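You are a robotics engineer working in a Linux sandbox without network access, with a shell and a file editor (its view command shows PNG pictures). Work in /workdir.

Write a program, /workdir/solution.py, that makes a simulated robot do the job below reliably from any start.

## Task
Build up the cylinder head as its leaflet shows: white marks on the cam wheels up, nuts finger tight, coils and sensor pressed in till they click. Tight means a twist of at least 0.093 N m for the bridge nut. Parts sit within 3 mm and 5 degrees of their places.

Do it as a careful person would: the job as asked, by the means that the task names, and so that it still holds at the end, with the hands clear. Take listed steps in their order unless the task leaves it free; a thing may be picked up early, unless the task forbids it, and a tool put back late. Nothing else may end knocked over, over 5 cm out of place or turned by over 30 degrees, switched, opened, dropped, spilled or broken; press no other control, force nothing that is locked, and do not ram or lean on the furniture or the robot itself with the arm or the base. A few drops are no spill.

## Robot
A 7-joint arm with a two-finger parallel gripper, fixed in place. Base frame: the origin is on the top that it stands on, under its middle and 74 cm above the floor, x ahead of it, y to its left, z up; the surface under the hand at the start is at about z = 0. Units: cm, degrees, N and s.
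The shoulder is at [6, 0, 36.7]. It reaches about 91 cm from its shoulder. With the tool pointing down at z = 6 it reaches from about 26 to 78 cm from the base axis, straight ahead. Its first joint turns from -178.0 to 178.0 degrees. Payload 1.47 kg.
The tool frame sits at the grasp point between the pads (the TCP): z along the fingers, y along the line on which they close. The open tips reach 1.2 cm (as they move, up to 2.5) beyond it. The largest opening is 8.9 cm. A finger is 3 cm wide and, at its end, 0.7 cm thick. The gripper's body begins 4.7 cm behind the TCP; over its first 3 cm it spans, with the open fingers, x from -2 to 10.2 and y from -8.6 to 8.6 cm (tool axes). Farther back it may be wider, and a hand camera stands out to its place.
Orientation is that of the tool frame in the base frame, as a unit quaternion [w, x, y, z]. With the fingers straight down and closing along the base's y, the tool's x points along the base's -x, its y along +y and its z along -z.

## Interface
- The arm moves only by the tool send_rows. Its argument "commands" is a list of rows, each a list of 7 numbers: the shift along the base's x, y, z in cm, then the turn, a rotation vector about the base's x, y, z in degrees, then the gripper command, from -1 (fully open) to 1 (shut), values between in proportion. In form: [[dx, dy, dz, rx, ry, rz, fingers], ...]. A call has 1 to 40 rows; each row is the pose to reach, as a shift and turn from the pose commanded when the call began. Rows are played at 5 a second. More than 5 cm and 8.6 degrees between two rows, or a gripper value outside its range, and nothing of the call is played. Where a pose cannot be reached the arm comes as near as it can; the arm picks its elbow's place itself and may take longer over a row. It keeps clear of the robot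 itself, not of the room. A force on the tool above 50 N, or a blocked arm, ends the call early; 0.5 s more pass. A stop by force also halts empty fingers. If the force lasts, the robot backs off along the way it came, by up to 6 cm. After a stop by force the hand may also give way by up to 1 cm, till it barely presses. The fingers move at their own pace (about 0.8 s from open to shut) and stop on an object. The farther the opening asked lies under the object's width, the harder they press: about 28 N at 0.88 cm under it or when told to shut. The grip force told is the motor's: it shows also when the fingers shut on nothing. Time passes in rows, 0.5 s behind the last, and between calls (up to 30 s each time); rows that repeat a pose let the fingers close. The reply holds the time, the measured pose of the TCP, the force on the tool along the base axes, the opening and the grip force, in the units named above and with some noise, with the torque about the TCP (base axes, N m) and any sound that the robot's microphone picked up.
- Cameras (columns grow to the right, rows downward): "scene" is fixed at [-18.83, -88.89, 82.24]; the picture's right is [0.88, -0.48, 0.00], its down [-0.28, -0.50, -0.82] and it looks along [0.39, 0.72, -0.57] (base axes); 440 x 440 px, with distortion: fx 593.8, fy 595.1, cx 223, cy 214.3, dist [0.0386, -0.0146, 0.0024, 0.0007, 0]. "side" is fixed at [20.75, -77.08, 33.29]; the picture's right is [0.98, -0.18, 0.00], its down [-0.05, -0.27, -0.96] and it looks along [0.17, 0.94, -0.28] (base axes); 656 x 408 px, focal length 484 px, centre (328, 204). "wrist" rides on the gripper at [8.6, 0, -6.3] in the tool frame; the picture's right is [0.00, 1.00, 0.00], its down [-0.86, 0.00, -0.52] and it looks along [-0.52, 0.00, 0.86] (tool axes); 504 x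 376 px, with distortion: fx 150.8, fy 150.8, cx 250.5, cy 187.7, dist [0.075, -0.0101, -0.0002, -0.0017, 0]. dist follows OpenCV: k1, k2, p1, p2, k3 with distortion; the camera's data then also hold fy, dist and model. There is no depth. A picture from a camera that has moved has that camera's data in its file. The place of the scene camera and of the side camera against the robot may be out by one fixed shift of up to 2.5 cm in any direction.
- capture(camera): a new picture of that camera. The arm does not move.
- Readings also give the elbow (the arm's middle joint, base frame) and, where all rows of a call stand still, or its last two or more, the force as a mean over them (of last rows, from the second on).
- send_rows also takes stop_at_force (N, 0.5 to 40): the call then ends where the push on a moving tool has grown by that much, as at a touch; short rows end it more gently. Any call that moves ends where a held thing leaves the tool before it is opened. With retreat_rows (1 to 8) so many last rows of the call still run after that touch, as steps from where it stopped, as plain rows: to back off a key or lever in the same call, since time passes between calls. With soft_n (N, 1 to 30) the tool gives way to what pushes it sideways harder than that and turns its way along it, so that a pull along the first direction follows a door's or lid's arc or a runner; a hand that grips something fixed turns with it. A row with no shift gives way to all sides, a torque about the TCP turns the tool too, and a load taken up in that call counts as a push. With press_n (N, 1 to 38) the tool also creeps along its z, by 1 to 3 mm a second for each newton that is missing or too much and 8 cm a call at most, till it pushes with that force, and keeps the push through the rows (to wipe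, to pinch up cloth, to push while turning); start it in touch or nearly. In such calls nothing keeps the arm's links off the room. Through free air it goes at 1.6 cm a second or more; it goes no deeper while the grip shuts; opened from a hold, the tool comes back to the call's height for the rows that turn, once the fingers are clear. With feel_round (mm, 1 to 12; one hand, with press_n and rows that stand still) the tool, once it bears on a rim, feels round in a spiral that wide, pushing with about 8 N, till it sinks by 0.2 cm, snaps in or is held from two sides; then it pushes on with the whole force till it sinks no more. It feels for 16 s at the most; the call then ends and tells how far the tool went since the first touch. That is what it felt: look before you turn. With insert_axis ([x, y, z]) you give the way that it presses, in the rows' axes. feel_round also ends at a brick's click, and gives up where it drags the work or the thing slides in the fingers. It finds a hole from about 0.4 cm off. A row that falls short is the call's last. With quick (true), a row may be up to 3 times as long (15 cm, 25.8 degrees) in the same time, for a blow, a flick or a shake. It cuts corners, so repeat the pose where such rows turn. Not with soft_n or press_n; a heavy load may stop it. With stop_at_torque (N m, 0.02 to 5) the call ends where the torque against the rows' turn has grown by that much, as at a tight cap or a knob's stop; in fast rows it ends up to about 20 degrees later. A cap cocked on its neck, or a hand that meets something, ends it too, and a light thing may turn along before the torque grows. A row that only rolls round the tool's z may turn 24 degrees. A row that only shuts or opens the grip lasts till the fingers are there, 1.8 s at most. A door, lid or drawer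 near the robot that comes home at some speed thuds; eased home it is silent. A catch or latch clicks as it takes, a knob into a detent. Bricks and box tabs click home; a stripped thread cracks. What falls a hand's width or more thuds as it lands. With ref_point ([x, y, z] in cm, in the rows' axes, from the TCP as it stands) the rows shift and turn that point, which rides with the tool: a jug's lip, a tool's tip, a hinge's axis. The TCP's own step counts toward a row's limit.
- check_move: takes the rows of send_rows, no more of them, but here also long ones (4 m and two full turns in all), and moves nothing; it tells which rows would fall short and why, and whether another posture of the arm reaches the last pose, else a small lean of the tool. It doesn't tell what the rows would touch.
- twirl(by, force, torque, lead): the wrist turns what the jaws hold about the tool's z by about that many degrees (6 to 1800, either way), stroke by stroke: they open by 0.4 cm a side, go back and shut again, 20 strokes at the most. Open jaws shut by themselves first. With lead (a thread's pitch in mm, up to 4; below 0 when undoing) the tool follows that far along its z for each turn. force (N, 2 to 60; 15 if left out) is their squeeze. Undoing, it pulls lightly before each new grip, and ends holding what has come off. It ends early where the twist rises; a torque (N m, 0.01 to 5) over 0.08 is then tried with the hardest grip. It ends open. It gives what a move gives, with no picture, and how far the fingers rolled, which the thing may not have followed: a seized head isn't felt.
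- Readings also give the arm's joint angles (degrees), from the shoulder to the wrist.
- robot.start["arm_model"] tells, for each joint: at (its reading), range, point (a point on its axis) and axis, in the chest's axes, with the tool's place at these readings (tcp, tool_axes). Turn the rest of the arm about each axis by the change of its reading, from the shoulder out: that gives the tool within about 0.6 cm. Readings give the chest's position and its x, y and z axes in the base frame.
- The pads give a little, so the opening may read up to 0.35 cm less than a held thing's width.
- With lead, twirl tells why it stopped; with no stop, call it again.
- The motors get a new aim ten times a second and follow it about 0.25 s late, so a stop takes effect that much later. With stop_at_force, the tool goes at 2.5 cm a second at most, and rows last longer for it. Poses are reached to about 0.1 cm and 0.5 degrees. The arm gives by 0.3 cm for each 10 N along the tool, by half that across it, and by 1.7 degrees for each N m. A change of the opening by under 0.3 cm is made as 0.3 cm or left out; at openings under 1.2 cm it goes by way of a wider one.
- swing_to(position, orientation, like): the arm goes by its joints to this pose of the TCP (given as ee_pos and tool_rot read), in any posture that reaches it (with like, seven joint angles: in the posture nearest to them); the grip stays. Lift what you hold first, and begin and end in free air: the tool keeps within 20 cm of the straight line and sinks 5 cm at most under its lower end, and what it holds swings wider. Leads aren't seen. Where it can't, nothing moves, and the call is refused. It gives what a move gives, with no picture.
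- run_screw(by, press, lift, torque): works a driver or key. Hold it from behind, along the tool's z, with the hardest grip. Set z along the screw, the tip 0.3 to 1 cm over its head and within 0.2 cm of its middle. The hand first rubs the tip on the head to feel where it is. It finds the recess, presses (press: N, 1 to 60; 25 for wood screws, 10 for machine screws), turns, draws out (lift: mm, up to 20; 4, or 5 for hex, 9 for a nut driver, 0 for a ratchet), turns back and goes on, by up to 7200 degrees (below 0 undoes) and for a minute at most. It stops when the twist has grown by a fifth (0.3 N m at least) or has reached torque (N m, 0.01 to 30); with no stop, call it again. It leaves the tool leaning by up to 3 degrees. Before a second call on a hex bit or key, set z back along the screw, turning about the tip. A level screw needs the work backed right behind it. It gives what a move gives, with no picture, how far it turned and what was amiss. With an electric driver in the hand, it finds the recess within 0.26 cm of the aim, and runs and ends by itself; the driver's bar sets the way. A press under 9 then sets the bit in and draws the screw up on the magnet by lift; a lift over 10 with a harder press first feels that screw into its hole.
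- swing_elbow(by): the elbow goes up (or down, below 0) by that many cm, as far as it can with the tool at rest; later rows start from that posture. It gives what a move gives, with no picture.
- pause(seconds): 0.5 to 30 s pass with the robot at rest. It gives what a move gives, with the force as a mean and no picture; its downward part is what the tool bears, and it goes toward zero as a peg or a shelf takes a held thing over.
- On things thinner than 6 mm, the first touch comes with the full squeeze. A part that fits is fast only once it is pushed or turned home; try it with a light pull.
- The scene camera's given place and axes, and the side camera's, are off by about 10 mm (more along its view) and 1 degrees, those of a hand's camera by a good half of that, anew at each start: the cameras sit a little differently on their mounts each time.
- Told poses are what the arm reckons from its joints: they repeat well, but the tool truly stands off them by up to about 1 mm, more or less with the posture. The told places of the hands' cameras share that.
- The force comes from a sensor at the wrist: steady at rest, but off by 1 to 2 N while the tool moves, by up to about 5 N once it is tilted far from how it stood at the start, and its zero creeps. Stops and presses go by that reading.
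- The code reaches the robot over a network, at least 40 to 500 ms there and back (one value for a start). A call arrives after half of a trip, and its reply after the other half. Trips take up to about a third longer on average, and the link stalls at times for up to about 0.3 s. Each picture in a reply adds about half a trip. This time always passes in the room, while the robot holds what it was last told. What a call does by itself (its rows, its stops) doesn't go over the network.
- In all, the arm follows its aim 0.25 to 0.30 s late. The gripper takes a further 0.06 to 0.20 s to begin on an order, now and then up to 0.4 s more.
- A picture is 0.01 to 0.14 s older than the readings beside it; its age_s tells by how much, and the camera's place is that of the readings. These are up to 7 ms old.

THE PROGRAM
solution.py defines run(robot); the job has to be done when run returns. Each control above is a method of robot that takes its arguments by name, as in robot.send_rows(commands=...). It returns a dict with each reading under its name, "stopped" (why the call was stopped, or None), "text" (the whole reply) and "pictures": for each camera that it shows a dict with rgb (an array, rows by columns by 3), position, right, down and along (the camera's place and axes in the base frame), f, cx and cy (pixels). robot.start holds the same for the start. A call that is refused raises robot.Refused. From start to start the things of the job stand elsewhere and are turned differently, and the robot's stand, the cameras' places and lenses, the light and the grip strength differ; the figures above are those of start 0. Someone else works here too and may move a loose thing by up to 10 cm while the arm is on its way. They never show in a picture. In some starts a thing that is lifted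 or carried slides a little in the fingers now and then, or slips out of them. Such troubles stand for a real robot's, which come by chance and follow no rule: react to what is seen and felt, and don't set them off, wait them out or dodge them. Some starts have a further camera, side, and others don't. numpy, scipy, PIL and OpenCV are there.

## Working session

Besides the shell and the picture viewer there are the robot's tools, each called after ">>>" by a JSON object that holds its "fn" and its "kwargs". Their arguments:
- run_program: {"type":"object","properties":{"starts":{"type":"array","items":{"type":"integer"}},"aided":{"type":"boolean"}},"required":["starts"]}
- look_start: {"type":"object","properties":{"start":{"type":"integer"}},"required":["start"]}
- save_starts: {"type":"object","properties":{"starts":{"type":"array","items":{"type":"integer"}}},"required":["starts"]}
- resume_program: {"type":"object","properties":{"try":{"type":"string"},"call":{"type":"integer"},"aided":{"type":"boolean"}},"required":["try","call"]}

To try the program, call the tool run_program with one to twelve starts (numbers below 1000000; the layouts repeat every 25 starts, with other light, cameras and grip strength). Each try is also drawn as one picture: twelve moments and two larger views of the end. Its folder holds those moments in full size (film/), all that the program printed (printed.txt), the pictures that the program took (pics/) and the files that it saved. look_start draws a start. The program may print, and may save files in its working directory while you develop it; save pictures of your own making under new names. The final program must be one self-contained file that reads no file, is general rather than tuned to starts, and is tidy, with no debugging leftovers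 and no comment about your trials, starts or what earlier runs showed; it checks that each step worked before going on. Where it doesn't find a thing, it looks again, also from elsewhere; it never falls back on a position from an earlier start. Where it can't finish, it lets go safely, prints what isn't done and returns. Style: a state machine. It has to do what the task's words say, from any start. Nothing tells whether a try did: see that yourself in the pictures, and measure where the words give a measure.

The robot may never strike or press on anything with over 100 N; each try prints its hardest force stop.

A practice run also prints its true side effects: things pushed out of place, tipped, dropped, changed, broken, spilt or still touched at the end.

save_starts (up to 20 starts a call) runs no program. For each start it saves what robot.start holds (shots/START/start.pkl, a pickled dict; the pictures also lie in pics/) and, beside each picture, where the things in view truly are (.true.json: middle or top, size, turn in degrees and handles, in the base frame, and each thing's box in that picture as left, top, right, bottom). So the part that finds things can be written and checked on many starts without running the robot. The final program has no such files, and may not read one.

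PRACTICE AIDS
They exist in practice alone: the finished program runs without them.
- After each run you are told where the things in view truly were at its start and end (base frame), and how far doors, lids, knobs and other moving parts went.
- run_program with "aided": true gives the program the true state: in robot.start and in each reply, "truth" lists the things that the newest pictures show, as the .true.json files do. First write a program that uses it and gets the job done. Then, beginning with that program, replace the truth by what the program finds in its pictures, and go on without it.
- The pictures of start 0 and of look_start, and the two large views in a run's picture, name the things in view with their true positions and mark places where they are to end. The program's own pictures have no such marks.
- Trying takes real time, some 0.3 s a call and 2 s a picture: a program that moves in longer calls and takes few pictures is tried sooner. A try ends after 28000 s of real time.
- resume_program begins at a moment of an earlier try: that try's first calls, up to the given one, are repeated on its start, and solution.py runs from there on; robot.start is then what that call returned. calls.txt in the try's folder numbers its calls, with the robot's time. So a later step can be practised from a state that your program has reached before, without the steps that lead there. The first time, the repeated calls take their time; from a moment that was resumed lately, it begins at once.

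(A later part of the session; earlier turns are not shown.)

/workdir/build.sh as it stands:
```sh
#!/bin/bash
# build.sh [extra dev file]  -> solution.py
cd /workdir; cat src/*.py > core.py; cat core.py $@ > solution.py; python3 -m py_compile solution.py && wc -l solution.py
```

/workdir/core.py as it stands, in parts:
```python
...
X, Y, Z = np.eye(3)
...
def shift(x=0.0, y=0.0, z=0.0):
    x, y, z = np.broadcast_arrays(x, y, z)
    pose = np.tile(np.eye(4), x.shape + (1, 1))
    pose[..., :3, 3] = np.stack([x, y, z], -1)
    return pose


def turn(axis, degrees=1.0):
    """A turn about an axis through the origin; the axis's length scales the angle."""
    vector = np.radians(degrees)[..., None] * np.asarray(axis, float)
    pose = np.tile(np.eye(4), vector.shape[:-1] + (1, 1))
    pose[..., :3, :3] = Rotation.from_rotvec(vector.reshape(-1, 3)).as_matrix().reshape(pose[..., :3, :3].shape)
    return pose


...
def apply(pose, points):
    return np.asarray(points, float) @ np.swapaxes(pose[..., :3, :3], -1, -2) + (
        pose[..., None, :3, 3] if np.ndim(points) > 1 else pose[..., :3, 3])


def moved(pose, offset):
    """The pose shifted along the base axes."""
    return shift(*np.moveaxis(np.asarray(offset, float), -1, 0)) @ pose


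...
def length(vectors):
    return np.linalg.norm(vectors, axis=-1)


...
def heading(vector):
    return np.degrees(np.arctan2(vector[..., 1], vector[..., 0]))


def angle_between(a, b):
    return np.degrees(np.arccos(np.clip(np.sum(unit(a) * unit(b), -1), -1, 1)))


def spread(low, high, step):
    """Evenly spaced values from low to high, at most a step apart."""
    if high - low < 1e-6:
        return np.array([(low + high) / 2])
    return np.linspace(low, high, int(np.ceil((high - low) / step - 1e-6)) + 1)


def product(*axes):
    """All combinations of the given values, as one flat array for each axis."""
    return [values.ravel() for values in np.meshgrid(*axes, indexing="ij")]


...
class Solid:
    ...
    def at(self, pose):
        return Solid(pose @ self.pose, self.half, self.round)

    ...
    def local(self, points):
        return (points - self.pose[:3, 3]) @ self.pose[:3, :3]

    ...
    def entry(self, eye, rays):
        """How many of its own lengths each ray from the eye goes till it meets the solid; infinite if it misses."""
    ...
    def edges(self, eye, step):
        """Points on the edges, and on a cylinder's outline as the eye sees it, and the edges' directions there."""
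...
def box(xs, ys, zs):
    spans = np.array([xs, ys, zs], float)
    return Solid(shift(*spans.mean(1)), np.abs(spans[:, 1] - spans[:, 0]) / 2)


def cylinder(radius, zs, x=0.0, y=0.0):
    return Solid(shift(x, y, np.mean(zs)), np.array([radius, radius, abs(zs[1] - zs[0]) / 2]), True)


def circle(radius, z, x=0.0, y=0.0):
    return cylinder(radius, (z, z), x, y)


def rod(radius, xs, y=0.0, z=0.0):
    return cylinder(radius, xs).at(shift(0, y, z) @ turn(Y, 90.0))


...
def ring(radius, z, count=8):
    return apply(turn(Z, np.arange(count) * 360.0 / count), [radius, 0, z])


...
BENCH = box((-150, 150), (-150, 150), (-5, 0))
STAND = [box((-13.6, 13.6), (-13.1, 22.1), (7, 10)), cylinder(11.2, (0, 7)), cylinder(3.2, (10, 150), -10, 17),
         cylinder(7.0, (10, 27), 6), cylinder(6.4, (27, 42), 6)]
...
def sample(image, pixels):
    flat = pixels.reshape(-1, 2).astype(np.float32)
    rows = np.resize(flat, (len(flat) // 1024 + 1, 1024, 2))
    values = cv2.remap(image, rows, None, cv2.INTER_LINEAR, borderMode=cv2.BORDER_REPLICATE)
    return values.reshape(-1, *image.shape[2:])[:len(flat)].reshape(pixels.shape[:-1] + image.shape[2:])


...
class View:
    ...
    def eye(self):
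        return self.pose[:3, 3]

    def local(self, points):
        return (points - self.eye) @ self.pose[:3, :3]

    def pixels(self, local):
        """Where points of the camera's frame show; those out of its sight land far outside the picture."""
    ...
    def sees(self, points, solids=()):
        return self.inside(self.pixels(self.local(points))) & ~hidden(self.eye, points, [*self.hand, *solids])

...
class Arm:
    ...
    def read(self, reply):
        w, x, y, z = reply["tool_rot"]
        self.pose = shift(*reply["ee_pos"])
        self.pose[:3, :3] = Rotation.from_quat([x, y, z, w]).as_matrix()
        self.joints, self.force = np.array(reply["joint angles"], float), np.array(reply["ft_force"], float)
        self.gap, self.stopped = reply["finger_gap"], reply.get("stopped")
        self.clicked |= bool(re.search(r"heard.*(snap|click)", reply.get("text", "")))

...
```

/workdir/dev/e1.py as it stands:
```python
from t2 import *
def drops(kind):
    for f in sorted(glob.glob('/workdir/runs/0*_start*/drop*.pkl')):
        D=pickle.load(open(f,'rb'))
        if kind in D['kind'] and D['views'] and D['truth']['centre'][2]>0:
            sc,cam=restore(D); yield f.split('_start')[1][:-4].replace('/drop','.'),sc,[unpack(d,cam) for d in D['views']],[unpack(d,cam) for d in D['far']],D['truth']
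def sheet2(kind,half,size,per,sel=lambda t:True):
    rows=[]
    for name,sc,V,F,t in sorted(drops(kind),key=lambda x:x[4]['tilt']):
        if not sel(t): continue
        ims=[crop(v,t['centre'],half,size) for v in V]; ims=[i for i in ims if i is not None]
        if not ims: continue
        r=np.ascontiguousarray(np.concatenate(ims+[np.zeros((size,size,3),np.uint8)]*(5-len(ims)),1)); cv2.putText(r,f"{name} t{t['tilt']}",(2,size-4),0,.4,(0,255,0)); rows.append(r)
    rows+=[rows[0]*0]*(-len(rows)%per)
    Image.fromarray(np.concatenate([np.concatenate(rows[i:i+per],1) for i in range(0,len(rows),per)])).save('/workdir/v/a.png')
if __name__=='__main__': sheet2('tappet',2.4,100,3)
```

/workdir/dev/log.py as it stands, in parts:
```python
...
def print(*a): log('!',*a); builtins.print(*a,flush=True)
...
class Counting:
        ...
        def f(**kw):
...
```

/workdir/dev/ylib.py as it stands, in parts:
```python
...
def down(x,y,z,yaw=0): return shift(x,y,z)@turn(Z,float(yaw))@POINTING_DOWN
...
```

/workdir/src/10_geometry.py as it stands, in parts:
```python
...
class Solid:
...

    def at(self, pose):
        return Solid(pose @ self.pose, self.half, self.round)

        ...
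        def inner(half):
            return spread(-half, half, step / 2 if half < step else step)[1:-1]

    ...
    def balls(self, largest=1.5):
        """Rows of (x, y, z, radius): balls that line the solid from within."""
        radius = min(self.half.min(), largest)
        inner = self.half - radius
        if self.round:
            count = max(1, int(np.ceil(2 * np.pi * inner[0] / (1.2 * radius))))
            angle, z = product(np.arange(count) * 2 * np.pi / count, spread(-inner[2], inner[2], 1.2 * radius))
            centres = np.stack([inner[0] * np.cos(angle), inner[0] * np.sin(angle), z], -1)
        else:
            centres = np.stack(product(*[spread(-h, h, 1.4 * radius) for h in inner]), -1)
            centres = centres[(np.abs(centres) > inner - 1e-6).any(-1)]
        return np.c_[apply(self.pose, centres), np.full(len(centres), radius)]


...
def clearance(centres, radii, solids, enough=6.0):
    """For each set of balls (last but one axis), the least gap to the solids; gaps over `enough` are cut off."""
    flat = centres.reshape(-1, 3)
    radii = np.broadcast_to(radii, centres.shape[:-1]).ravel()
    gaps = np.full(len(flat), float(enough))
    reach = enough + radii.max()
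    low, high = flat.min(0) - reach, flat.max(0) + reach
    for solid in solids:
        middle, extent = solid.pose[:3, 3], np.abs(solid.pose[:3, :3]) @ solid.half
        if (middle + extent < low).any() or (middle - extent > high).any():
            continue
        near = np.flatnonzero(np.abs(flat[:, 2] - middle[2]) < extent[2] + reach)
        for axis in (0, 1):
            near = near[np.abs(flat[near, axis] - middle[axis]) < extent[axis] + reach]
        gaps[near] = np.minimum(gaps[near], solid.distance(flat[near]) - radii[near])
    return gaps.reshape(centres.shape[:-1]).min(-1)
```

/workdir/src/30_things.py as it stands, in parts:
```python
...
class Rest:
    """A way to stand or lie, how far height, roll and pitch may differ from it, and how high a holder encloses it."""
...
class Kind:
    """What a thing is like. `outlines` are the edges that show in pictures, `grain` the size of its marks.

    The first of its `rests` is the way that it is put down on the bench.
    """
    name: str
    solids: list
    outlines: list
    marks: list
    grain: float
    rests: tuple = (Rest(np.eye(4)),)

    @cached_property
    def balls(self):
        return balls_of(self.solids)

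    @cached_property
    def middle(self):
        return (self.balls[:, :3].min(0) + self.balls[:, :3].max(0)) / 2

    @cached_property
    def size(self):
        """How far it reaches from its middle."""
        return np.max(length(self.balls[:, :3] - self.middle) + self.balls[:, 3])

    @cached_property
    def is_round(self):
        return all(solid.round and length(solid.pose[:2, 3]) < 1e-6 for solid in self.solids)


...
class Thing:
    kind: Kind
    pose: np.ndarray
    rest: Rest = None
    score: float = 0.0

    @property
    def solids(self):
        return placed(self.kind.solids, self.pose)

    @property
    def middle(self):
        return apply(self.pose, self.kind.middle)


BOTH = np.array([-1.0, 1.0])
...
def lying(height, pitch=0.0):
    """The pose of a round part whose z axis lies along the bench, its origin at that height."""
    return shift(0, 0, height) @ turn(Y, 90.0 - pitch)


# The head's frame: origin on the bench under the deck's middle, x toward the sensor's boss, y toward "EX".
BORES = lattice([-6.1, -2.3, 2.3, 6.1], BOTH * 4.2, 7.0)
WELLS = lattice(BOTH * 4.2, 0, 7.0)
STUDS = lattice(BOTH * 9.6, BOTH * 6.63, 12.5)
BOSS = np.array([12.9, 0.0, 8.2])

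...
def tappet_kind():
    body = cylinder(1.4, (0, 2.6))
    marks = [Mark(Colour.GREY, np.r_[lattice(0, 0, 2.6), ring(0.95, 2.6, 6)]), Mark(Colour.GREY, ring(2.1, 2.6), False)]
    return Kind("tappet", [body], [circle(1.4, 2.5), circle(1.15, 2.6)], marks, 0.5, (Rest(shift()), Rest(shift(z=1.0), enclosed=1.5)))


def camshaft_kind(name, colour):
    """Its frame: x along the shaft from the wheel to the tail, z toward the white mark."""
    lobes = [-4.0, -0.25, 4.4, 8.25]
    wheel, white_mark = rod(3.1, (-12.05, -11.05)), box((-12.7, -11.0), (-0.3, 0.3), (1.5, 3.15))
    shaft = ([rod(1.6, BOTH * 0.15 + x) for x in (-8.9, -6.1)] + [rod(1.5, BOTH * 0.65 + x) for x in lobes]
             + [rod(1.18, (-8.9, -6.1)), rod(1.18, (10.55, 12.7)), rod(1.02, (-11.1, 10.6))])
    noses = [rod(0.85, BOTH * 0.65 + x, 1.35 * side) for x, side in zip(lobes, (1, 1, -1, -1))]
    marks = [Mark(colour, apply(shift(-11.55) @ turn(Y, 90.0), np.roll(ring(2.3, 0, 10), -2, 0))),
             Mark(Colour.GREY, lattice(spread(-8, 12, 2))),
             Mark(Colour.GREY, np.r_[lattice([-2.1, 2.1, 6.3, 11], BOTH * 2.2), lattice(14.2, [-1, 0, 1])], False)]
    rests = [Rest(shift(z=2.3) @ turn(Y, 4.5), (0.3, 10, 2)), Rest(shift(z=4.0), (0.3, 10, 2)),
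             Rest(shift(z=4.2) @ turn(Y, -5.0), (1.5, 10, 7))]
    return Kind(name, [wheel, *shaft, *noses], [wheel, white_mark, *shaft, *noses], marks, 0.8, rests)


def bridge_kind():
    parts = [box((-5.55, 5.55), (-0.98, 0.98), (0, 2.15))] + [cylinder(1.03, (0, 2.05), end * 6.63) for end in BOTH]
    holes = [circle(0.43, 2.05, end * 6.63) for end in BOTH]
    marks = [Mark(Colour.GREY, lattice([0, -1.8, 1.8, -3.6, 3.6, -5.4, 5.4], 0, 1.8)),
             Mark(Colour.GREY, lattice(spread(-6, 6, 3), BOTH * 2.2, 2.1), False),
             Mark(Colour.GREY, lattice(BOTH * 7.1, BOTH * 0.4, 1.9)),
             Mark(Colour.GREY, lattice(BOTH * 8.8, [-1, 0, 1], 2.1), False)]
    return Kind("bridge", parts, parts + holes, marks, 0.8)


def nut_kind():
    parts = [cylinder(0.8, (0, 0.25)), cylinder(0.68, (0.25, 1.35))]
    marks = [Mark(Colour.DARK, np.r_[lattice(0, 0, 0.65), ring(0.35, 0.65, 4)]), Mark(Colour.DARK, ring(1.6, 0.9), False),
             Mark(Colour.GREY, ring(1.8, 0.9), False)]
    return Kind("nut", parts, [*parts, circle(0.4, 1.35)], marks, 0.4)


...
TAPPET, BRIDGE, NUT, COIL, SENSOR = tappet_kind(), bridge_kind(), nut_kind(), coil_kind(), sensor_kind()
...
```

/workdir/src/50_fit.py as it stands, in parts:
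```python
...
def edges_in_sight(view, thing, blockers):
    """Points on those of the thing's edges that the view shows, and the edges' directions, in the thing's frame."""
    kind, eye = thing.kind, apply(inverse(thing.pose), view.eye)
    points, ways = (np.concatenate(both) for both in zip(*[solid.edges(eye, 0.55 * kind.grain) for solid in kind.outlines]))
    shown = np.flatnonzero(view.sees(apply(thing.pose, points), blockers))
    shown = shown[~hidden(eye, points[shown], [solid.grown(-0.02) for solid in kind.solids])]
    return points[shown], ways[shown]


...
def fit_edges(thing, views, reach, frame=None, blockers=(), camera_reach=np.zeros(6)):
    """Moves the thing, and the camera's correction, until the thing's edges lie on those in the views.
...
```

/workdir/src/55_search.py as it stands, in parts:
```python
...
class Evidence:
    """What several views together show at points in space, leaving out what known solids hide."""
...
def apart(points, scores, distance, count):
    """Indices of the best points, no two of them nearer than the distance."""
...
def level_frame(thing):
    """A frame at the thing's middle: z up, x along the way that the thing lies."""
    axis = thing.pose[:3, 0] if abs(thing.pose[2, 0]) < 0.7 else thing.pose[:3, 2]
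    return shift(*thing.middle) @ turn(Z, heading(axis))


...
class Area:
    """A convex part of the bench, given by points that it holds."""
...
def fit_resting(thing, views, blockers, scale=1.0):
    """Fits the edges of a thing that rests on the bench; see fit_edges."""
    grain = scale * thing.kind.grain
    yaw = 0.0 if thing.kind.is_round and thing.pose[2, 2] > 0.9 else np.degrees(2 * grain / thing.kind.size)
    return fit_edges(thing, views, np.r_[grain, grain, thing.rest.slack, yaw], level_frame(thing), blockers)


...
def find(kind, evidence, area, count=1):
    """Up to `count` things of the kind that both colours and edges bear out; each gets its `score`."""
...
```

View /workdir/v/a.png

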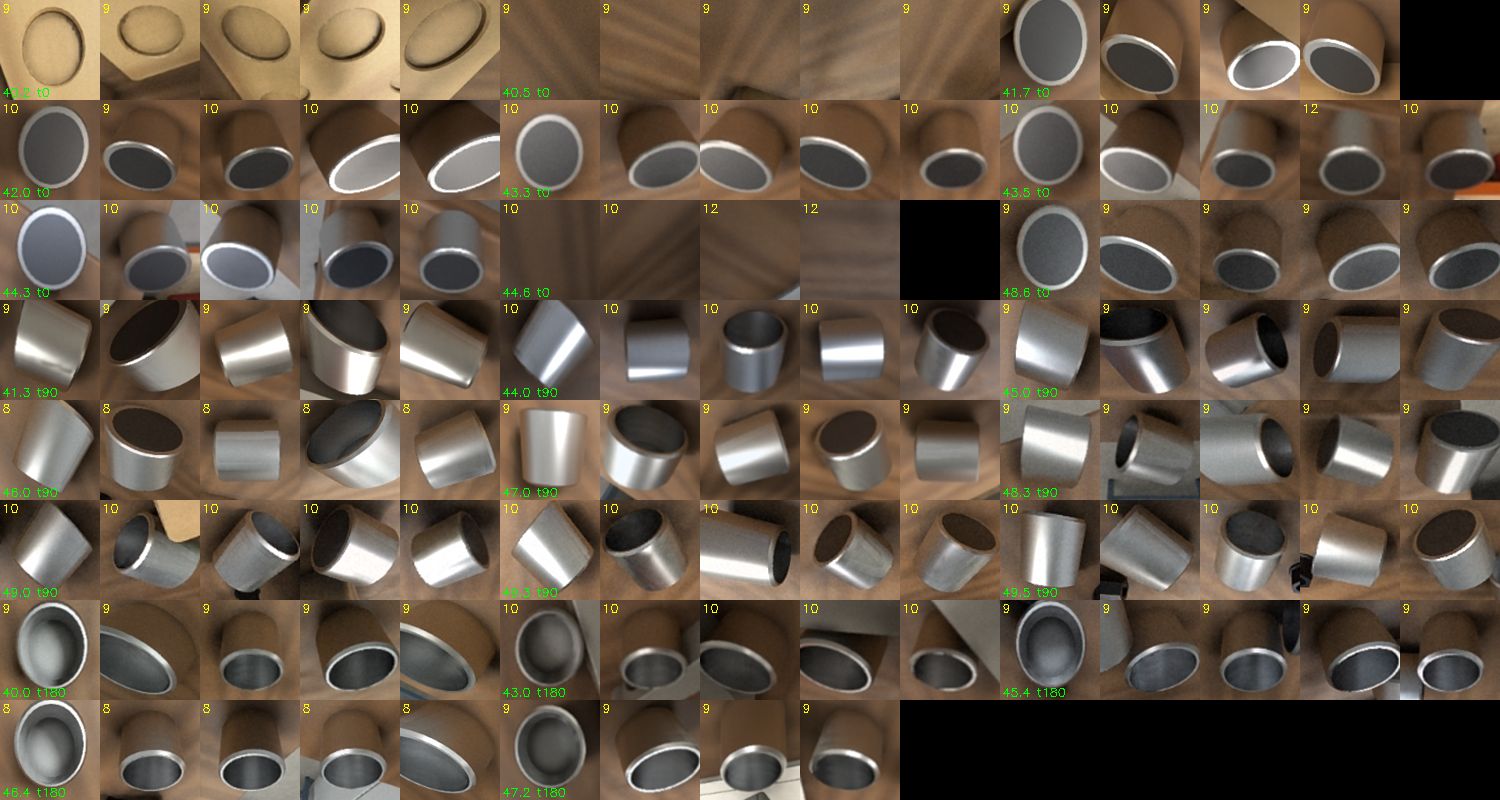

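```bash
cd /workdir/dev && export OMP_NUM_THREADS=1 && python3 -c "
from e1 import *
sheet2('bridge',6.5,150,2,lambda t:True)
a=np.array(Image.open('/workdir/v/a.png'))
sheet2('nut',1.5,75,4)
b=np.array(Image.open('/workdir/v/a.png'))
Image.fromarray(np.concatenate([a[[*range(150,300),*range(600,1200)]],b])).save('/workdir/v/a.png')
"
```

```text
(no output)
```

View /workdir/v/a.png

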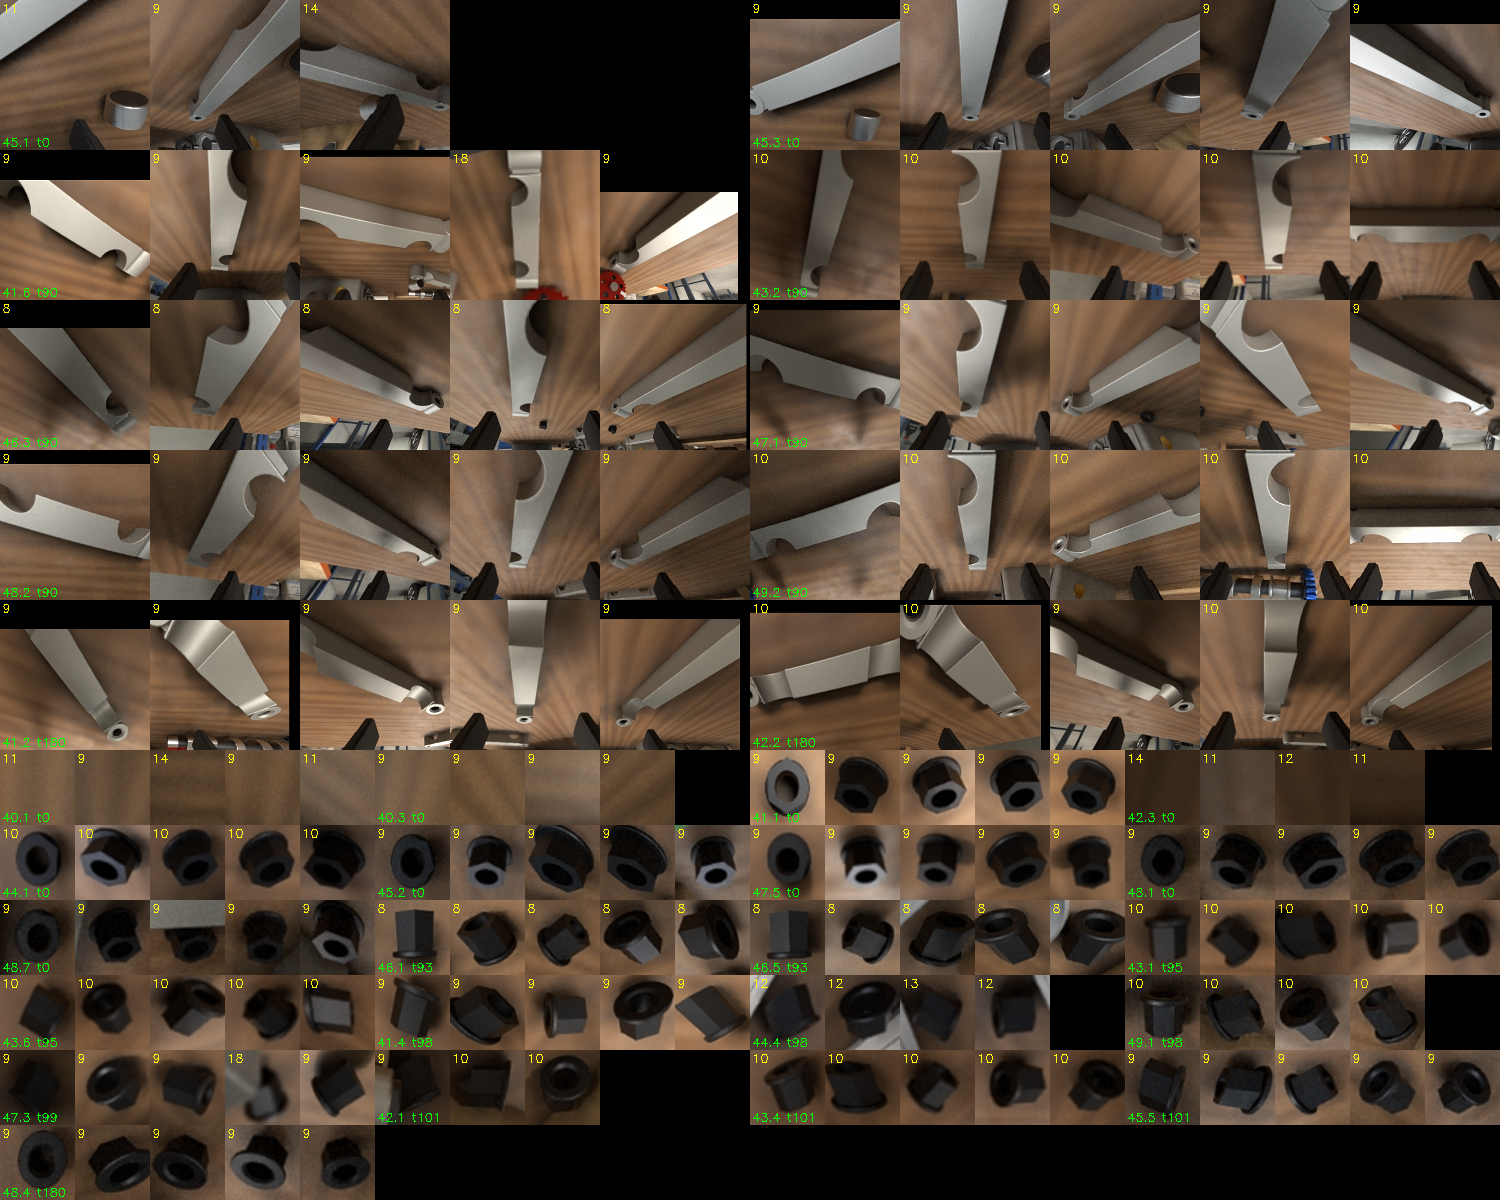

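```bash
cd /workdir && python3 - <<'E'
import re
p='src/30_things.py'; s=open(p).read()
s=s.replace('''    """What a thing is like. `outlines` are the edges that show in pictures, `grain` the size of its marks.

    The first of its `rests` is the way that it is put down on the bench.
    """''','''    """What a thing is like. `outlines` are the edges that show in pictures, `grain` the size of its marks.

    The first of its `rests` is the way that it is put down on the bench; `upsets` are further ways that it may
    lie in after a fall. `flanks` are edges that only show then, and `detail` holds those that tell the ways apart.
    """''')
s=s.replace('''    rests: tuple = (Rest(np.eye(4)),)

''','''    rests: tuple = (Rest(np.eye(4)),)
    upsets: tuple = ()
    flanks: tuple = ()
    detail: "Kind" = None

''')
s=s.replace('''    rest: Rest = None
    score: float = 0.0

''','''    rest: Rest = None
    score: float = 0.0
    examined: bool = False

''')
s=s.replace('''    return shift(0, 0, height) @ turn(Y, 90.0 - pitch)

''','''    return shift(0, 0, height) @ turn(Y, 90.0 - pitch)


def flipped(height):
    """The pose of a part of that height that is turned upside down."""
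    return shift(0, 0, height) @ turn(X, 180.0)

''')
s=s.replace('''    return Kind("tappet", [body], [circle(1.4, 2.5), circle(1.15, 2.6)], marks, 0.5, (Rest(shift()), Rest(shift(z=1.0), enclosed=1.5)))
''','''    rests, upsets = [Rest(shift()), Rest(shift(z=1.0), enclosed=1.5)], [Rest(lying(1.4)), Rest(flipped(2.6))]
    rims = [circle(1.4, 2.5), circle(1.15, 2.6), circle(1.36, 0.05), circle(1.17, 0)]
    return Kind("tappet", [body], rims, marks, 0.5, rests, upsets, [cylinder(1.4, (0.1, 2.5))])
''')
s=s.replace('''    wheel, white_mark = rod(3.1, (-12.05, -11.05)), box((-12.7, -11.0), (-0.3, 0.3), (1.5, 3.15))
''','''    faces = (-12.05, -11.05)
    wheel, bolt, white_mark = rod(3.1, faces), rod(0.85, (-12.7, -12)), box((-12.17, -10.93), BOTH * 0.34, (1.9, 3.33))
    holes = [rod(0.42, (x, x), 0, -1.93).at(turn(X, angle)) for x in faces for angle in np.arange(0.0, 360, 72)]
    detail = Kind("cam wheel", [rod(2.95, faces), white_mark, bolt], [white_mark, *holes], [], 0.4)
''')
s=s.replace('''    return Kind(name, [wheel, *shaft, *noses], [wheel, white_mark, *shaft, *noses], marks, 0.8, rests)
''','''    upsets = [Rest(rests[0].pose @ turn(X, roll), (0.3, 10, 2)) for roll in np.arange(20.0, 360, 20)]
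    return Kind(name, [wheel, *shaft, *noses], [wheel, white_mark, *shaft, *noses], marks, 0.8, rests, upsets, detail=detail)
''')
s=s.replace('''    return Kind("bridge", parts, parts + holes, marks, 0.8)
''','''    chord = box(BOTH * 0.3, (0, 0), (1.18, 1.18))
    arches = [chord.at(shift(x, y) @ turn(Y, angle)) for x, y, angle in zip(*product(BOTH * 4.2, BOTH * 0.98, spread(-68, 68, 28)))]
    upsets = [Rest(shift(z=0.98) @ turn(X, 90.0)), Rest(flipped(2.15))]
    return Kind("bridge", parts, parts + holes, marks, 0.8, upsets=upsets, detail=Kind("arches", parts, arches, [], 0.6))
''')
s=s.replace('''cylinder(0.8, (0, 0.25)), cylinder(0.68, (0.25, 1.35))]''','''cylinder(0.83, (0, 0.25)), cylinder(0.69, (0.25, 1.35))]''')
s=s.replace('''    return Kind("nut", parts, [*parts, circle(0.4, 1.35)], marks, 0.4)
''','''    upsets = [Rest(lying(0.82, -7.0), (0.05, 0, 4)), Rest(flipped(1.35))]
    return Kind("nut", parts, [*parts, circle(0.4, 1.35), circle(0.4, 0)], marks, 0.4, upsets=upsets)
''')
open(p,'w').write(s)

p='src/50_fit.py'; s=open(p).read()
s=s.replace('''    points, ways = (np.concatenate(both) for both in zip(*[solid.edges(eye, 0.55 * kind.grain) for solid in kind.outlines]))
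''','''    outlines = [*kind.outlines, *kind.flanks] if abs(thing.pose[2, 2]) < 0.8 else kind.outlines
    points, ways = (np.concatenate(both) for both in zip(*[solid.edges(eye, 0.55 * kind.grain) for solid in outlines]))
''')
open(p,'w').write(s)

p='src/55_search.py'; s=open(p).read()
s=s.replace('''    axis = thing.pose[:3, 0] if abs(thing.pose[2, 0]) < 0.7 else thing.pose[:3, 2]
''','''    axis = thing.pose[:3, 2] if thing.kind.is_round and abs(thing.pose[2, 2]) < 0.9 else thing.pose[:3, 0]
''')
s=s.replace('''thing.kind.is_round and thing.pose[2, 2] > 0.9 else''','''thing.kind.is_round and abs(thing.pose[2, 2]) > 0.9 else''')
open(p,'w').write(s)
E
cat > src/57_examine.py <<'E'


# ---------------------------------------------------------------------------------------------------------
# Telling which way up a part lies
# ---------------------------------------------------------------------------------------------------------

def ways_to_lie(thing, solids):
    """Guesses at how a part may lie about where it was seen: each way up, turned each way, on whatever is under it."""
    kind, frame = thing.kind, level_frame(thing)
    around = thing.middle * [1, 1, 0] + np.r_[[0 * X], ring(0.8, 0, 6)]
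    tops = 20 - 20 * np.minimum.reduce([solid.entry(spot + 20 * Z, -20 * Z[None]) for spot in around[:1] for solid in solids + [BENCH]])
    for height in np.unique(np.round(np.r_[0.0, tops], 1)):
        for rest in [rest for rest in kind.rests if not rest.enclosed] + list(kind.upsets):
            rest = Rest(moved(rest.pose, height * Z), rest.slack)
            standing = kind.is_round and abs(rest.pose[2, 2]) > 0.9
            for yaw in [0.0] if standing else np.arange(0.0, 360, 30) if kind.size < 3.5 else [0.0, 180.0]:
                pose = turn(Z, heading(frame[:3, 0]) + yaw) @ rest.pose
                yield Thing(kind, moved(pose, (thing.middle - apply(pose, kind.middle)) * [1, 1, 0]), rest)


def unevenness(pose, views, blockers):
    """How unevenly a tappet's end face at that pose is shaded: little for its shim, much for its hollow; or None."""
    points, found = apply(pose, np.r_[ring(0.9, 0, 16), ring(0.6, 0, 10), ring(0.3, 0, 5)]), []
    for view in views:
        if angle_between(view.eye - pose[:3, 3], pose[:3, 2]) < 62 and view.sees(points, blockers).all():
            shades = sample(cv2.blur(view.rgb, (3, 3)), view.pixels(view.local(points))).mean(-1)
            found.append(shades.std() / (shades.mean() + 10))
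    return np.median(found) if found else None
E
./build.sh dev/log.py; cat > dev/e4.py <<'E'
from e1 import *
SKIP={'tappet':('40.2','40.5','44.6'),'nut':('40.1','40.3','42.3'),'bridge':('44.5','45.1'),'camshaft':()}
def cases(k,seed=0):
    rng=np.random.default_rng(seed)
    for name,sc,V,F,t in sorted(drops(k),key=lambda x:x[4]['tilt']):
        if name in SKIP[k]: continue
        kind={'tappet':TAPPET,'nut':NUT,'bridge':BRIDGE}.get(k) or KINDS[t['name']]
        c=np.array(t['centre']); f=find(kind,Evidence(F+V[:1],STAND+sc.solids()),Area([c],3))
        if not f: print(name,'not found'); continue
        yield name,sc,V,F,t,f[0]
if __name__=='__main__':
  k=sys.argv[1]
  for name,sc,V,F,t,th in cases(k):
    t0=time.time(); R=[]; B=STAND+sc.solids()
    for g in ways_to_lie(th,sc.solids()):
        e=fit_resting(g,V,B) or 0
        d=fit_edges(Thing(g.kind.detail,g.pose),V,[.1,.1,.1,0,0,0],None,B) or 0 if g.kind.detail else 0
        R.append((e+d,e,d,g))
    R.sort(key=lambda r:-r[0]); g=R[0][3]; tilt=lambda g:round(angle_between(g.pose[:3,2],Z))
    other=next(r for r in R if angle_between(r[3].pose[:3,2],g.pose[:3,2])>25 and not (k=='tappet' and angle_between(r[3].pose[:3,2],g.pose[:3,2])>155))
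    out=f"{name} t{t['tilt']} found {th.score:.2f} {length((th.middle-t['centre'])[:2]):.2f} | best t{tilt(g)} {R[0][1]:.2f} {R[0][2]:.2f} off {g.middle-t['centre']} | next t{tilt(other[3])} {other[1]:.2f} {other[2]:.2f} | {time.time()-t0:.1f}s"
    if k=='tappet': out+=' '+str([np.round(u,3) if u is not None else None for u in (unevenness(g.pose@shift(z=2.6),V,B),unevenness(g.pose@turn(X,180.),V,B))])
    print(out)
E
cd dev; export OMP_NUM_THREADS=1; (python3 e4.py tappet > /tmp/a.txt 2>&1 &  python3 e4.py nut > /tmp/b.txt 2>&1; wait); cat /tmp/a.txt /tmp/b.txt | sed 's/np.float64//g'
```

```text
2344 solution.py
41.7 t0 found 0.88 0.20 | best t180 0.54 0.00 off [ 0.19 -0.07  0.  ] | next t90 0.33 0.00 | 0.4s [None, (0.06)]
42.0 t0 found 0.91 0.11 | best t0 0.43 0.00 off [0.11 0.01 0.  ] | next t90 0.28 0.00 | 0.5s [(0.035), None]
43.3 t0 found 0.88 0.22 | best t180 0.50 0.00 off [ 0.11 -0.17  0.  ] | next t90 0.25 0.00 | 0.5s [None, (0.072)]
43.5 t0 found 0.61 0.07 | best t180 0.52 0.00 off [-0.1  -0.02 -0.  ] | next t90 0.32 0.00 | 0.6s [None, (0.087)]
44.3 t0 found 0.63 0.16 | best t180 0.59 0.00 off [0.08 0.12 0.  ] | next t90 0.31 0.00 | 0.5s [None, (0.074)]
48.6 t0 found 0.91 0.06 | best t0 0.42 0.00 off [0.06 0.02 0.  ] | next t90 0.27 0.00 | 0.5s [(0.075), None]
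41.3 t90 found 0.64 0.32 | best t90 0.38 0.00 off [-0.02  0.08 -0.1 ] | next t90 0.21 0.00 | 0.6s [(0.031), (0.147)]
44.0 t90 found 0.68 0.36 | best t90 0.47 0.00 off [ 0.09 -0.14 -0.1 ] | next t90 0.25 0.00 | 0.6s [(0.087), (0.161)]
45.0 t90 found 0.56 0.38 | best t90 0.36 0.00 off [-0.06 -0.01 -0.1 ] | next t180 0.20 0.00 | 0.5s [None, None]
46.0 t90 found 0.66 0.26 | best t90 0.40 0.00 off [ 0.01 -0.05 -0.1 ] | next t90 0.21 0.00 | 0.5s [(0.03), (0.152)]
47.0 t90 found 0.64 0.32 | best t90 0.42 0.00 off [ 0.04  0.12 -0.1 ] | next t90 0.24 0.00 | 0.5s [(0.076), (0.036)]
48.3 t90 found 0.46 0.51 | best t90 0.37 0.00 off [ 0.03  0.05 -0.1 ] | next t0 0.18 0.00 | 0.5s [(0.062), None]
49.0 t90 found 0.74 0.34 | best t90 0.49 0.00 off [ 0.02 -0.05 -0.1 ] | next t90 0.27 0.00 | 0.5s [(0.204), (0.118)]
49.3 t90 found 0.68 0.30 | best t90 0.47 0.00 off [ 0.05 -0.01 -0.1 ] | next t180 0.26 0.00 | 0.5s [None, (0.211)]
49.5 t90 found 0.72 4.29 | best t90 0.42 0.00 off [ 2.23  4.5  -0.1 ] | next t180 0.19 0.00 | 0.5s [None, (0.128)]
40.0 t180 found 0.79 0.14 | best t180 0.40 0.00 off [0.08 0.01 0.  ] | next t90 0.28 0.00 | 0.5s [None, (0.18)]
43.0 t180 found 0.66 0.14 | best t0 0.51 0.00 off [0.02 0.05 0.  ] | next t90 0.30 0.00 | 0.5s [(0.173), None]
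45.4 t180 found 0.80 0.03 | best t0 0.38 0.00 off [ 0.07 -0.11  0.  ] | next t90 0.35 0.00 | 0.5s [(0.202), None]
46.4 t180 found 0.83 0.12 | best t0 0.44 0.00 off [ 0.1   0.03 -0.  ] | next t90 0.28 0.00 | 0.5s [(0.194), None]
47.2 t180 found 0.83 0.15 | best t0 0.49 0.00 off [ 0.03 -0.05  0.  ] | next t90 0.29 0.00 | 0.4s [(0.137), None]
41.1 t0 found 0.74 0.07 | best t0 0.55 0.00 off [ 0.05 -0.01 -0.24] | next t96 0.35 0.00 | 0.5s
44.1 t0 found 0.83 0.10 | best t0 0.60 0.00 off [ 0.01  0.12 -0.24] | next t91 0.38 0.00 | 0.5s
45.2 t0 found 0.84 0.08 | best t0 0.55 0.00 off [-0.04 -0.01 -0.24] | next t93 0.38 0.00 | 0.5s
47.5 t0 found 0.81 0.08 | best t0 0.50 0.00 off [-0.03  0.07 -0.24] | next t93 0.34 0.00 | 0.5s
48.1 t0 found 0.84 0.07 | best t0 0.45 0.00 off [-0.02  0.08 -0.24] | next t94 0.35 0.00 | 0.5s
48.7 t0 found 0.78 0.03 | best t0 0.48 0.00 off [ 0.07  0.03 -0.24] | next t92 0.35 0.00 | 0.5s
46.1 t93 found 0.68 0.05 | best t94 0.57 0.00 off [ 0.18 -0.    0.07] | next t96 0.31 0.00 | 0.5s
46.5 t93 found 0.61 0.11 | best t93 0.52 0.00 off [-0.06 -0.22  0.04] | next t96 0.28 0.00 | 0.5s
43.1 t95 found 0.58 0.26 | best t96 0.38 0.00 off [ 0.26 -0.07  0.01] | next t92 0.32 0.00 | 0.5s
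43.6 t95 found 0.74 0.22 | best t97 0.42 0.00 off [ 0.37 -0.23  0.01] | next t99 0.31 0.00 | 0.5s
41.4 t98 found 0.38 0.11 | best t99 0.47 0.00 off [0.23 0.11 0.14] | next t97 0.32 0.00 | 0.5s
44.4 t98 found 0.54 0.07 | best t96 0.46 0.00 off [-0.21  0.18  0.13] | next t86 0.35 0.00 | 0.4s
49.1 t98 found 0.43 0.05 | best t97 0.63 0.00 off [0.13 0.13 0.11] | next t91 0.38 0.00 | 0.4s
47.3 t99 found 0.62 0.17 | best t101 0.47 0.00 off [-0.01  0.21  0.04] | next t101 0.30 0.00 | 0.5s
42.1 t101 found 0.59 0.08 | best t99 0.46 0.00 off [-0.12 -0.17 -0.02] | next t92 0.29 0.00 | 0.3s
43.4 t101 found 0.58 0.21 | best t101 0.47 0.00 off [0.25 0.16 0.06] | next t96 0.30 0.00 | 0.5s
45.5 t101 found 0.67 0.34 | best t99 0.55 0.00 off [-0.03 -0.16  0.09] | next t95 0.31 0.00 | 0.5s
48.4 t180 found 0.74 0.06 | best t180 0.50 0.00 off [0.1  0.08 0.19] | next t0 0.35 0.00 | 0.5s
```

```bash
cd /workdir && python3 - <<'E'
p='src/30_things.py'; s=open(p).read()
s=s.replace('''        return (self.balls[:, :3].min(0) + self.balls[:, :3].max(0)) / 2
''','''        ends = np.array([solid.pose[:3, 3] + side * solid.extent for solid in self.solids for side in BOTH])
        return (ends.min(0) + ends.max(0)) / 2
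''')
open(p,'w').write(s)
p='src/10_geometry.py'; s=open(p).read()
s=s.replace('''    def at(self, pose):
''','''    @property
    def extent(self):
        """Half the size of the box along the frame's axes that holds it."""
        return np.abs(self.pose[:3, :3]) @ self.half

    def at(self, pose):
''')
s=s.replace('''        middle, extent = solid.pose[:3, 3], np.abs(solid.pose[:3, :3]) @ solid.half
''','''        middle, extent = solid.pose[:3, 3], solid.extent
''')
s=s.replace('''            count = max(1, int(np.ceil(2 * np.pi * inner[0] / (1.2 * radius))))
''','''            count = max(4, int(np.ceil(2 * np.pi * inner[0] / (1.2 * radius)))) if inner[0] > 0.01 else 1
''')
open(p,'w').write(s)
E
./build.sh dev/log.py; cat > dev/e4.py <<'E'
from e1 import *
SKIP={'tappet':('40.2','40.5','44.6'),'nut':('40.1','40.3','42.3'),'bridge':('44.5','45.1'),'camshaft':()}
def cases(k,seed=0):
    rng=np.random.default_rng(seed)
    for name,sc,V,F,t in sorted(drops(k),key=lambda x:x[4]['tilt']):
        if name in SKIP[k]: continue
        kind={'tappet':TAPPET,'nut':NUT,'bridge':BRIDGE}.get(k) or KINDS[t['name']]
        c=np.array(t['centre']); f=find(kind,Evidence(F+V[:1],STAND+sc.solids()),Area([c],2))
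        if not f: print(name,'not found'); continue
        yield name,sc,V,F,t,f[0]
def un(g,end,V,B):
    out=[]
    for v in V:
        h=Thing(g.kind,g.pose); fit_edges(h,[v],[.12,.12,.12,0,0,0],None,B); pose=h.pose@end
        L=np.r_[ring(0.9, 0, 16), ring(0.6, 0, 10), ring(0.3, 0, 5)]; P=apply(pose,L); ok=v.sees(P,B)
        if angle_between(v.eye-pose[:3,3],pose[:3,2])<68 and ok.mean()>.7:
            s=sample(cv2.blur(v.rgb,(3,3)),v.pixels(v.local(P[ok]))).mean(-1); A=np.c_[L[ok,:2],np.ones(ok.sum())]; r=s-A@np.linalg.lstsq(A,s,rcond=None)[0]
            out.append(f'{100*s.std()/(s.mean()+10):.0f}/{100*r.std()/(s.mean()+10):.1f}')
    return ' '.join(out)
if __name__=='__main__':
  k=sys.argv[1]
  for name,sc,V,F,t,th in cases(k):
    t0=time.time(); R=[]; B=STAND+sc.solids()
    for g in ways_to_lie(th,sc.solids()):
        e=fit_resting(g,V,B) or 0
        E=[fit_edges(Thing(g.kind.detail or g.kind,g.pose),[v],[.07,.07,.07,0,0,0],None,B) for v in V]; d=np.mean([x for x in E if x is not None] or [0])
        R.append((e+d,e,d,g))
    R.sort(key=lambda r:-r[0]); g=R[0][3]; tilt=lambda g:round(angle_between(g.pose[:3,2],Z))
    other=next(r for r in R if angle_between(r[3].pose[:3,2],g.pose[:3,2])>25 and not (k=='tappet' and angle_between(r[3].pose[:3,2],g.pose[:3,2])>155))
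    out=f"{name} t{t['tilt']} | t{tilt(g)} {R[0][1]:.2f} {R[0][2]:.2f} off {length(g.middle-t['centre']):.2f} | next t{tilt(other[3])} {other[1]:.2f} {other[2]:.2f} | {time.time()-t0:.1f}s"
    if k=='tappet': out+=' top '+un(g,shift(z=2.6),V,B)+' foot '+un(g,turn(X,180.),V,B)
    print(out)
E
cd dev; export OMP_NUM_THREADS=1; (python3 e4.py tappet > /tmp/a.txt 2>&1;python3 e4.py camshaft >> /tmp/a.txt 2>&1 ) &  (python3 e4.py nut > /tmp/b.txt 2>&1; python3 e4.py bridge >> /tmp/b.txt 2>&1); wait; cat /tmp/a.txt /tmp/b.txt | sed 's/np.float64//g'
```

```text
2350 solution.py
41.7 t0 | t180 0.53 0.80 off 0.12 | next t90 0.31 0.34 | 0.9s top  foot 8/1.6 1/0.8 13/5.3 4/0.7
42.0 t0 | t0 0.45 0.74 off 0.03 | next t90 0.26 0.33 | 1.1s top 8/1.4 2/1.1 2/1.2 8/2.7 3/2.2 foot 
43.3 t0 | t180 0.51 0.72 off 0.14 | next t90 0.27 0.31 | 1.2s top  foot 9/0.9 7/3.2 10/1.6 2/0.9 3/2.0
43.5 t0 | t180 0.53 0.68 off 0.20 | next t90 0.32 0.33 | 1.2s top  foot 10/1.5 12/1.7 7/2.9 3/1.3 4/1.4
44.3 t0 | t180 0.60 0.79 off 0.10 | next t90 0.33 0.35 | 1.1s top  foot 10/1.0 8/0.6 10/3.1 5/1.7 1/0.8
48.6 t0 | t0 0.44 0.81 off 0.04 | next t90 0.26 0.32 | 1.1s top 11/1.9 3/1.5 7/2.3 7/4.4 10/8.6 foot 
41.3 t90 | t90 0.38 0.57 off 0.07 | next t90 0.21 0.27 | 1.1s top 3/1.7 foot 16/15.6
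44.0 t90 | t90 0.47 0.51 off 0.17 | next t90 0.25 0.32 | 1.2s top 9/3.1 foot 17/14.8
45.0 t90 | t90 0.36 0.64 off 0.06 | next t90 0.17 0.24 | 1.2s top 3/2.8 foot 27/26.0 26/24.6
46.0 t90 | t90 0.39 0.58 off 0.05 | next t90 0.20 0.25 | 1.2s top 2/1.7 foot 16/10.7
47.0 t90 | t90 0.43 0.52 off 0.13 | next t90 0.22 0.26 | 1.1s top 8/7.6 foot 4/1.3
48.3 t90 | t90 0.36 0.56 off 0.04 | next t180 0.18 0.21 | 1.1s top 6/3.0 foot 31/26.0
49.0 t90 | t90 0.50 0.65 off 0.05 | next t90 0.27 0.33 | 1.2s top 20/19.6 foot 12/5.3
49.3 t90 | t90 0.46 0.64 off 0.05 | next t180 0.26 0.26 | 1.1s top 4/3.3 4/2.8 foot 21/19.3
49.5 t90 | t90 0.42 0.60 off 0.08 | next t90 0.26 0.33 | 1.1s top 4/3.2 foot 6/6.1
40.0 t180 | t180 0.41 0.61 off 0.02 | next t90 0.25 0.34 | 1.1s top  foot 43/23.8 18/10.0 13/11.5 18/17.3 15/13.5
43.0 t180 | t180 0.49 0.70 off 0.14 | next t90 0.32 0.35 | 1.1s top  foot 34/18.3 13/11.5 12/9.2 19/16.6 21/18.6
45.4 t180 | t0 0.39 0.63 off 0.07 | next t90 0.36 0.39 | 1.1s top 35/21.6 12/6.7 18/11.7 24/17.2 21/18.3 foot 
46.4 t180 | t180 0.34 0.70 off 0.05 | next t90 0.28 0.35 | 1.1s top  foot 33/21.3 19/9.3 23/22.2 15/13.3 15/11.4
47.2 t180 | t0 0.47 0.54 off 0.07 | next t90 0.28 0.30 | 1.0s top 21/19.0 13/12.1 14/9.2 14/12.7 foot 
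40.4 not found
41.5 not found
41.1 t0 | t0 0.54 0.66 off 0.06 | next t96 0.34 0.40 | 1.1s
44.1 t0 | t0 0.60 0.69 off 0.12 | next t91 0.39 0.40 | 1.1s
45.2 t0 | t0 0.54 0.63 off 0.03 | next t93 0.38 0.42 | 1.1s
47.5 t0 | t0 0.50 0.63 off 0.07 | next t93 0.34 0.39 | 1.1s
48.1 t0 | t0 0.44 0.62 off 0.10 | next t180 0.35 0.40 | 1.2s
48.7 t0 | t0 0.47 0.60 off 0.09 | next t96 0.38 0.41 | 1.1s
46.1 t93 | t93 0.56 0.59 off 0.07 | next t96 0.31 0.38 | 1.2s
46.5 t93 | t93 0.51 0.57 off 0.06 | next t95 0.28 0.31 | 1.1s
43.1 t95 | t95 0.37 0.57 off 0.21 | next t92 0.27 0.34 | 1.1s
43.6 t95 | t97 0.43 0.56 off 0.23 | next t101 0.30 0.34 | 1.1s
41.4 t98 | t97 0.50 0.56 off 0.11 | next t96 0.30 0.33 | 1.1s
44.4 t98 | t96 0.46 0.57 off 0.13 | next t91 0.34 0.38 | 1.0s
49.1 t98 | t97 0.63 0.65 off 0.08 | next t98 0.35 0.40 | 0.9s
47.3 t99 | t101 0.45 0.49 off 0.04 | next t104 0.31 0.34 | 1.1s
42.1 t101 | t99 0.46 0.47 off 0.08 | next t93 0.29 0.30 | 0.7s
43.4 t101 | t101 0.48 0.56 off 0.22 | next t96 0.29 0.29 | 1.1s
45.5 t101 | t98 0.56 0.62 off 0.08 | next t94 0.31 0.36 | 1.1s
48.4 t180 | t180 0.49 0.53 off 0.13 | next t101 0.34 0.40 | 1.1s
44.2 t0 | t0 0.57 0.88 off 0.04 | next t180 0.68 0.30 | 0.5s
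45.3 t0 | t0 0.55 0.89 off 0.10 | next t180 0.65 0.21 | 0.5s
46.2 t0 | t0 0.47 0.66 off 0.13 | next t180 0.58 0.24 | 0.5s
47.4 t0 | t0 0.54 0.70 off 0.08 | next t180 0.60 0.21 | 0.5s
48.5 t0 | t0 0.44 0.77 off 0.08 | next t180 0.49 0.29 | 0.5s
49.4 t0 | t0 0.54 0.95 off 0.10 | next t180 0.64 0.46 | 0.5s
41.6 t90 | t90 0.48 0.82 off 0.19 | next t90 0.51 0.15 | 0.5s
43.2 t90 | t90 0.34 0.68 off 0.26 | next t0 0.28 0.17 | 0.5s
46.3 t90 | t90 0.34 0.79 off 0.14 | next t180 0.41 0.17 | 0.5s
47.1 t90 | t90 0.29 0.71 off 0.12 | next t90 0.33 0.10 | 0.5s
48.2 t90 | t90 0.39 0.76 off 0.10 | next t180 0.35 0.17 | 0.5s
49.2 t90 | t90 0.38 0.81 off 0.12 | next t180 0.43 0.42 | 0.6s
41.2 t180 | t180 0.48 0.63 off 0.05 | next t0 0.49 0.22 | 0.5s
42.2 t180 | t180 0.57 0.80 off 0.06 | next t0 0.55 0.32 | 0.5s
```

```bash
cd /workdir/dev; export OMP_NUM_THREADS=1; sed -i "s/Area(\[c\],2)/Area([c],14 if k=='camshaft' else 2)/" e4.py; cat > e5.py <<'E'
from e4 import *
C=[c for c in cases('bridge') if c[4]['tilt']==0]
for hb,he,w,r in ((2.15,2.05,.98,1.03),(2.15,2.15,.98,1.03),(2.1,2.1,.98,1.03),(2.2,2.2,.98,1.03),(2.15,2.15,.95,1.0),(2.15,2.15,1.0,.95),(2.2,2.15,.98,.98),(2.15,2.2,.98,.98)):
    parts = [box((-5.55, 5.55), (-w, w), (0, hb))] + [cylinder(r, (0, he), end * 6.63) for end in BOTH]
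    K=replace(BRIDGE,solids=parts,outlines=parts+[circle(0.43, he, end * 6.63) for end in BOTH]); out=[]
    for name,sc,V,F,t,th in C:
        g=Thing(K,th.pose,th.rest); B=STAND+sc.solids(); e=fit_resting(g,V,B)
        E=[fit_edges(Thing(K,g.pose),[v],[.07,.07,.07,0,0,0],None,B) for v in V]; out.append((e,np.mean([x for x in E if x])))
    print(hb,he,w,r,np.mean(out,0))
E
python3 e5.py & python3 e4.py camshaft; wait
```

```text
40.4 not found
41.5 t70 | t142 0.34 0.44 off 0.45 | next t4 0.34 0.43 | 4.2s
2.15 2.05 0.98 1.03 [0.52 0.71]
2.15 2.15 0.98 1.03 [0.63 0.75]
2.1 2.1 0.98 1.03 [0.51 0.75]
2.2 2.2 0.98 1.03 [0.63 0.73]
2.15 2.15 0.95 1.0 [0.55 0.65]
2.15 2.15 1.0 0.95 [0.58 0.66]
2.2 2.15 0.98 0.98 [0.58 0.71]
2.15 2.2 0.98 0.98 [0.61 0.69]
```

```bash
cd /workdir; sed -i 's/cylinder(1.03, (0, 2.05), end \* 6.63)/cylinder(1.03, (0, 2.15), end * 6.63)/; s/circle(0.43, 2.05, end \* 6.63)/circle(0.43, 2.15, end * 6.63)/' src/30_things.py; ./build.sh dev/log.py; cd dev; export OMP_NUM_THREADS=1; python3 - <<'E'
from e4 import *
rows=[]
for name,sc,V,F,t in drops('camshaft'):
    print(name,t['centre'],t['yaw'],t['tilt'],t['name'])
    rows.append(np.concatenate([cv2.resize(v.rgb,(300,224)) for v in V],1))
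Image.fromarray(np.concatenate(rows)).save('/workdir/v/a.png')
E
```

```text
2350 solution.py
40.4 [45.5, 45.9, 4.0] -94.0 1 exhaust camshaft
41.5 [5.1, 54.5, 2.3] 87.0 70 exhaust camshaft
```

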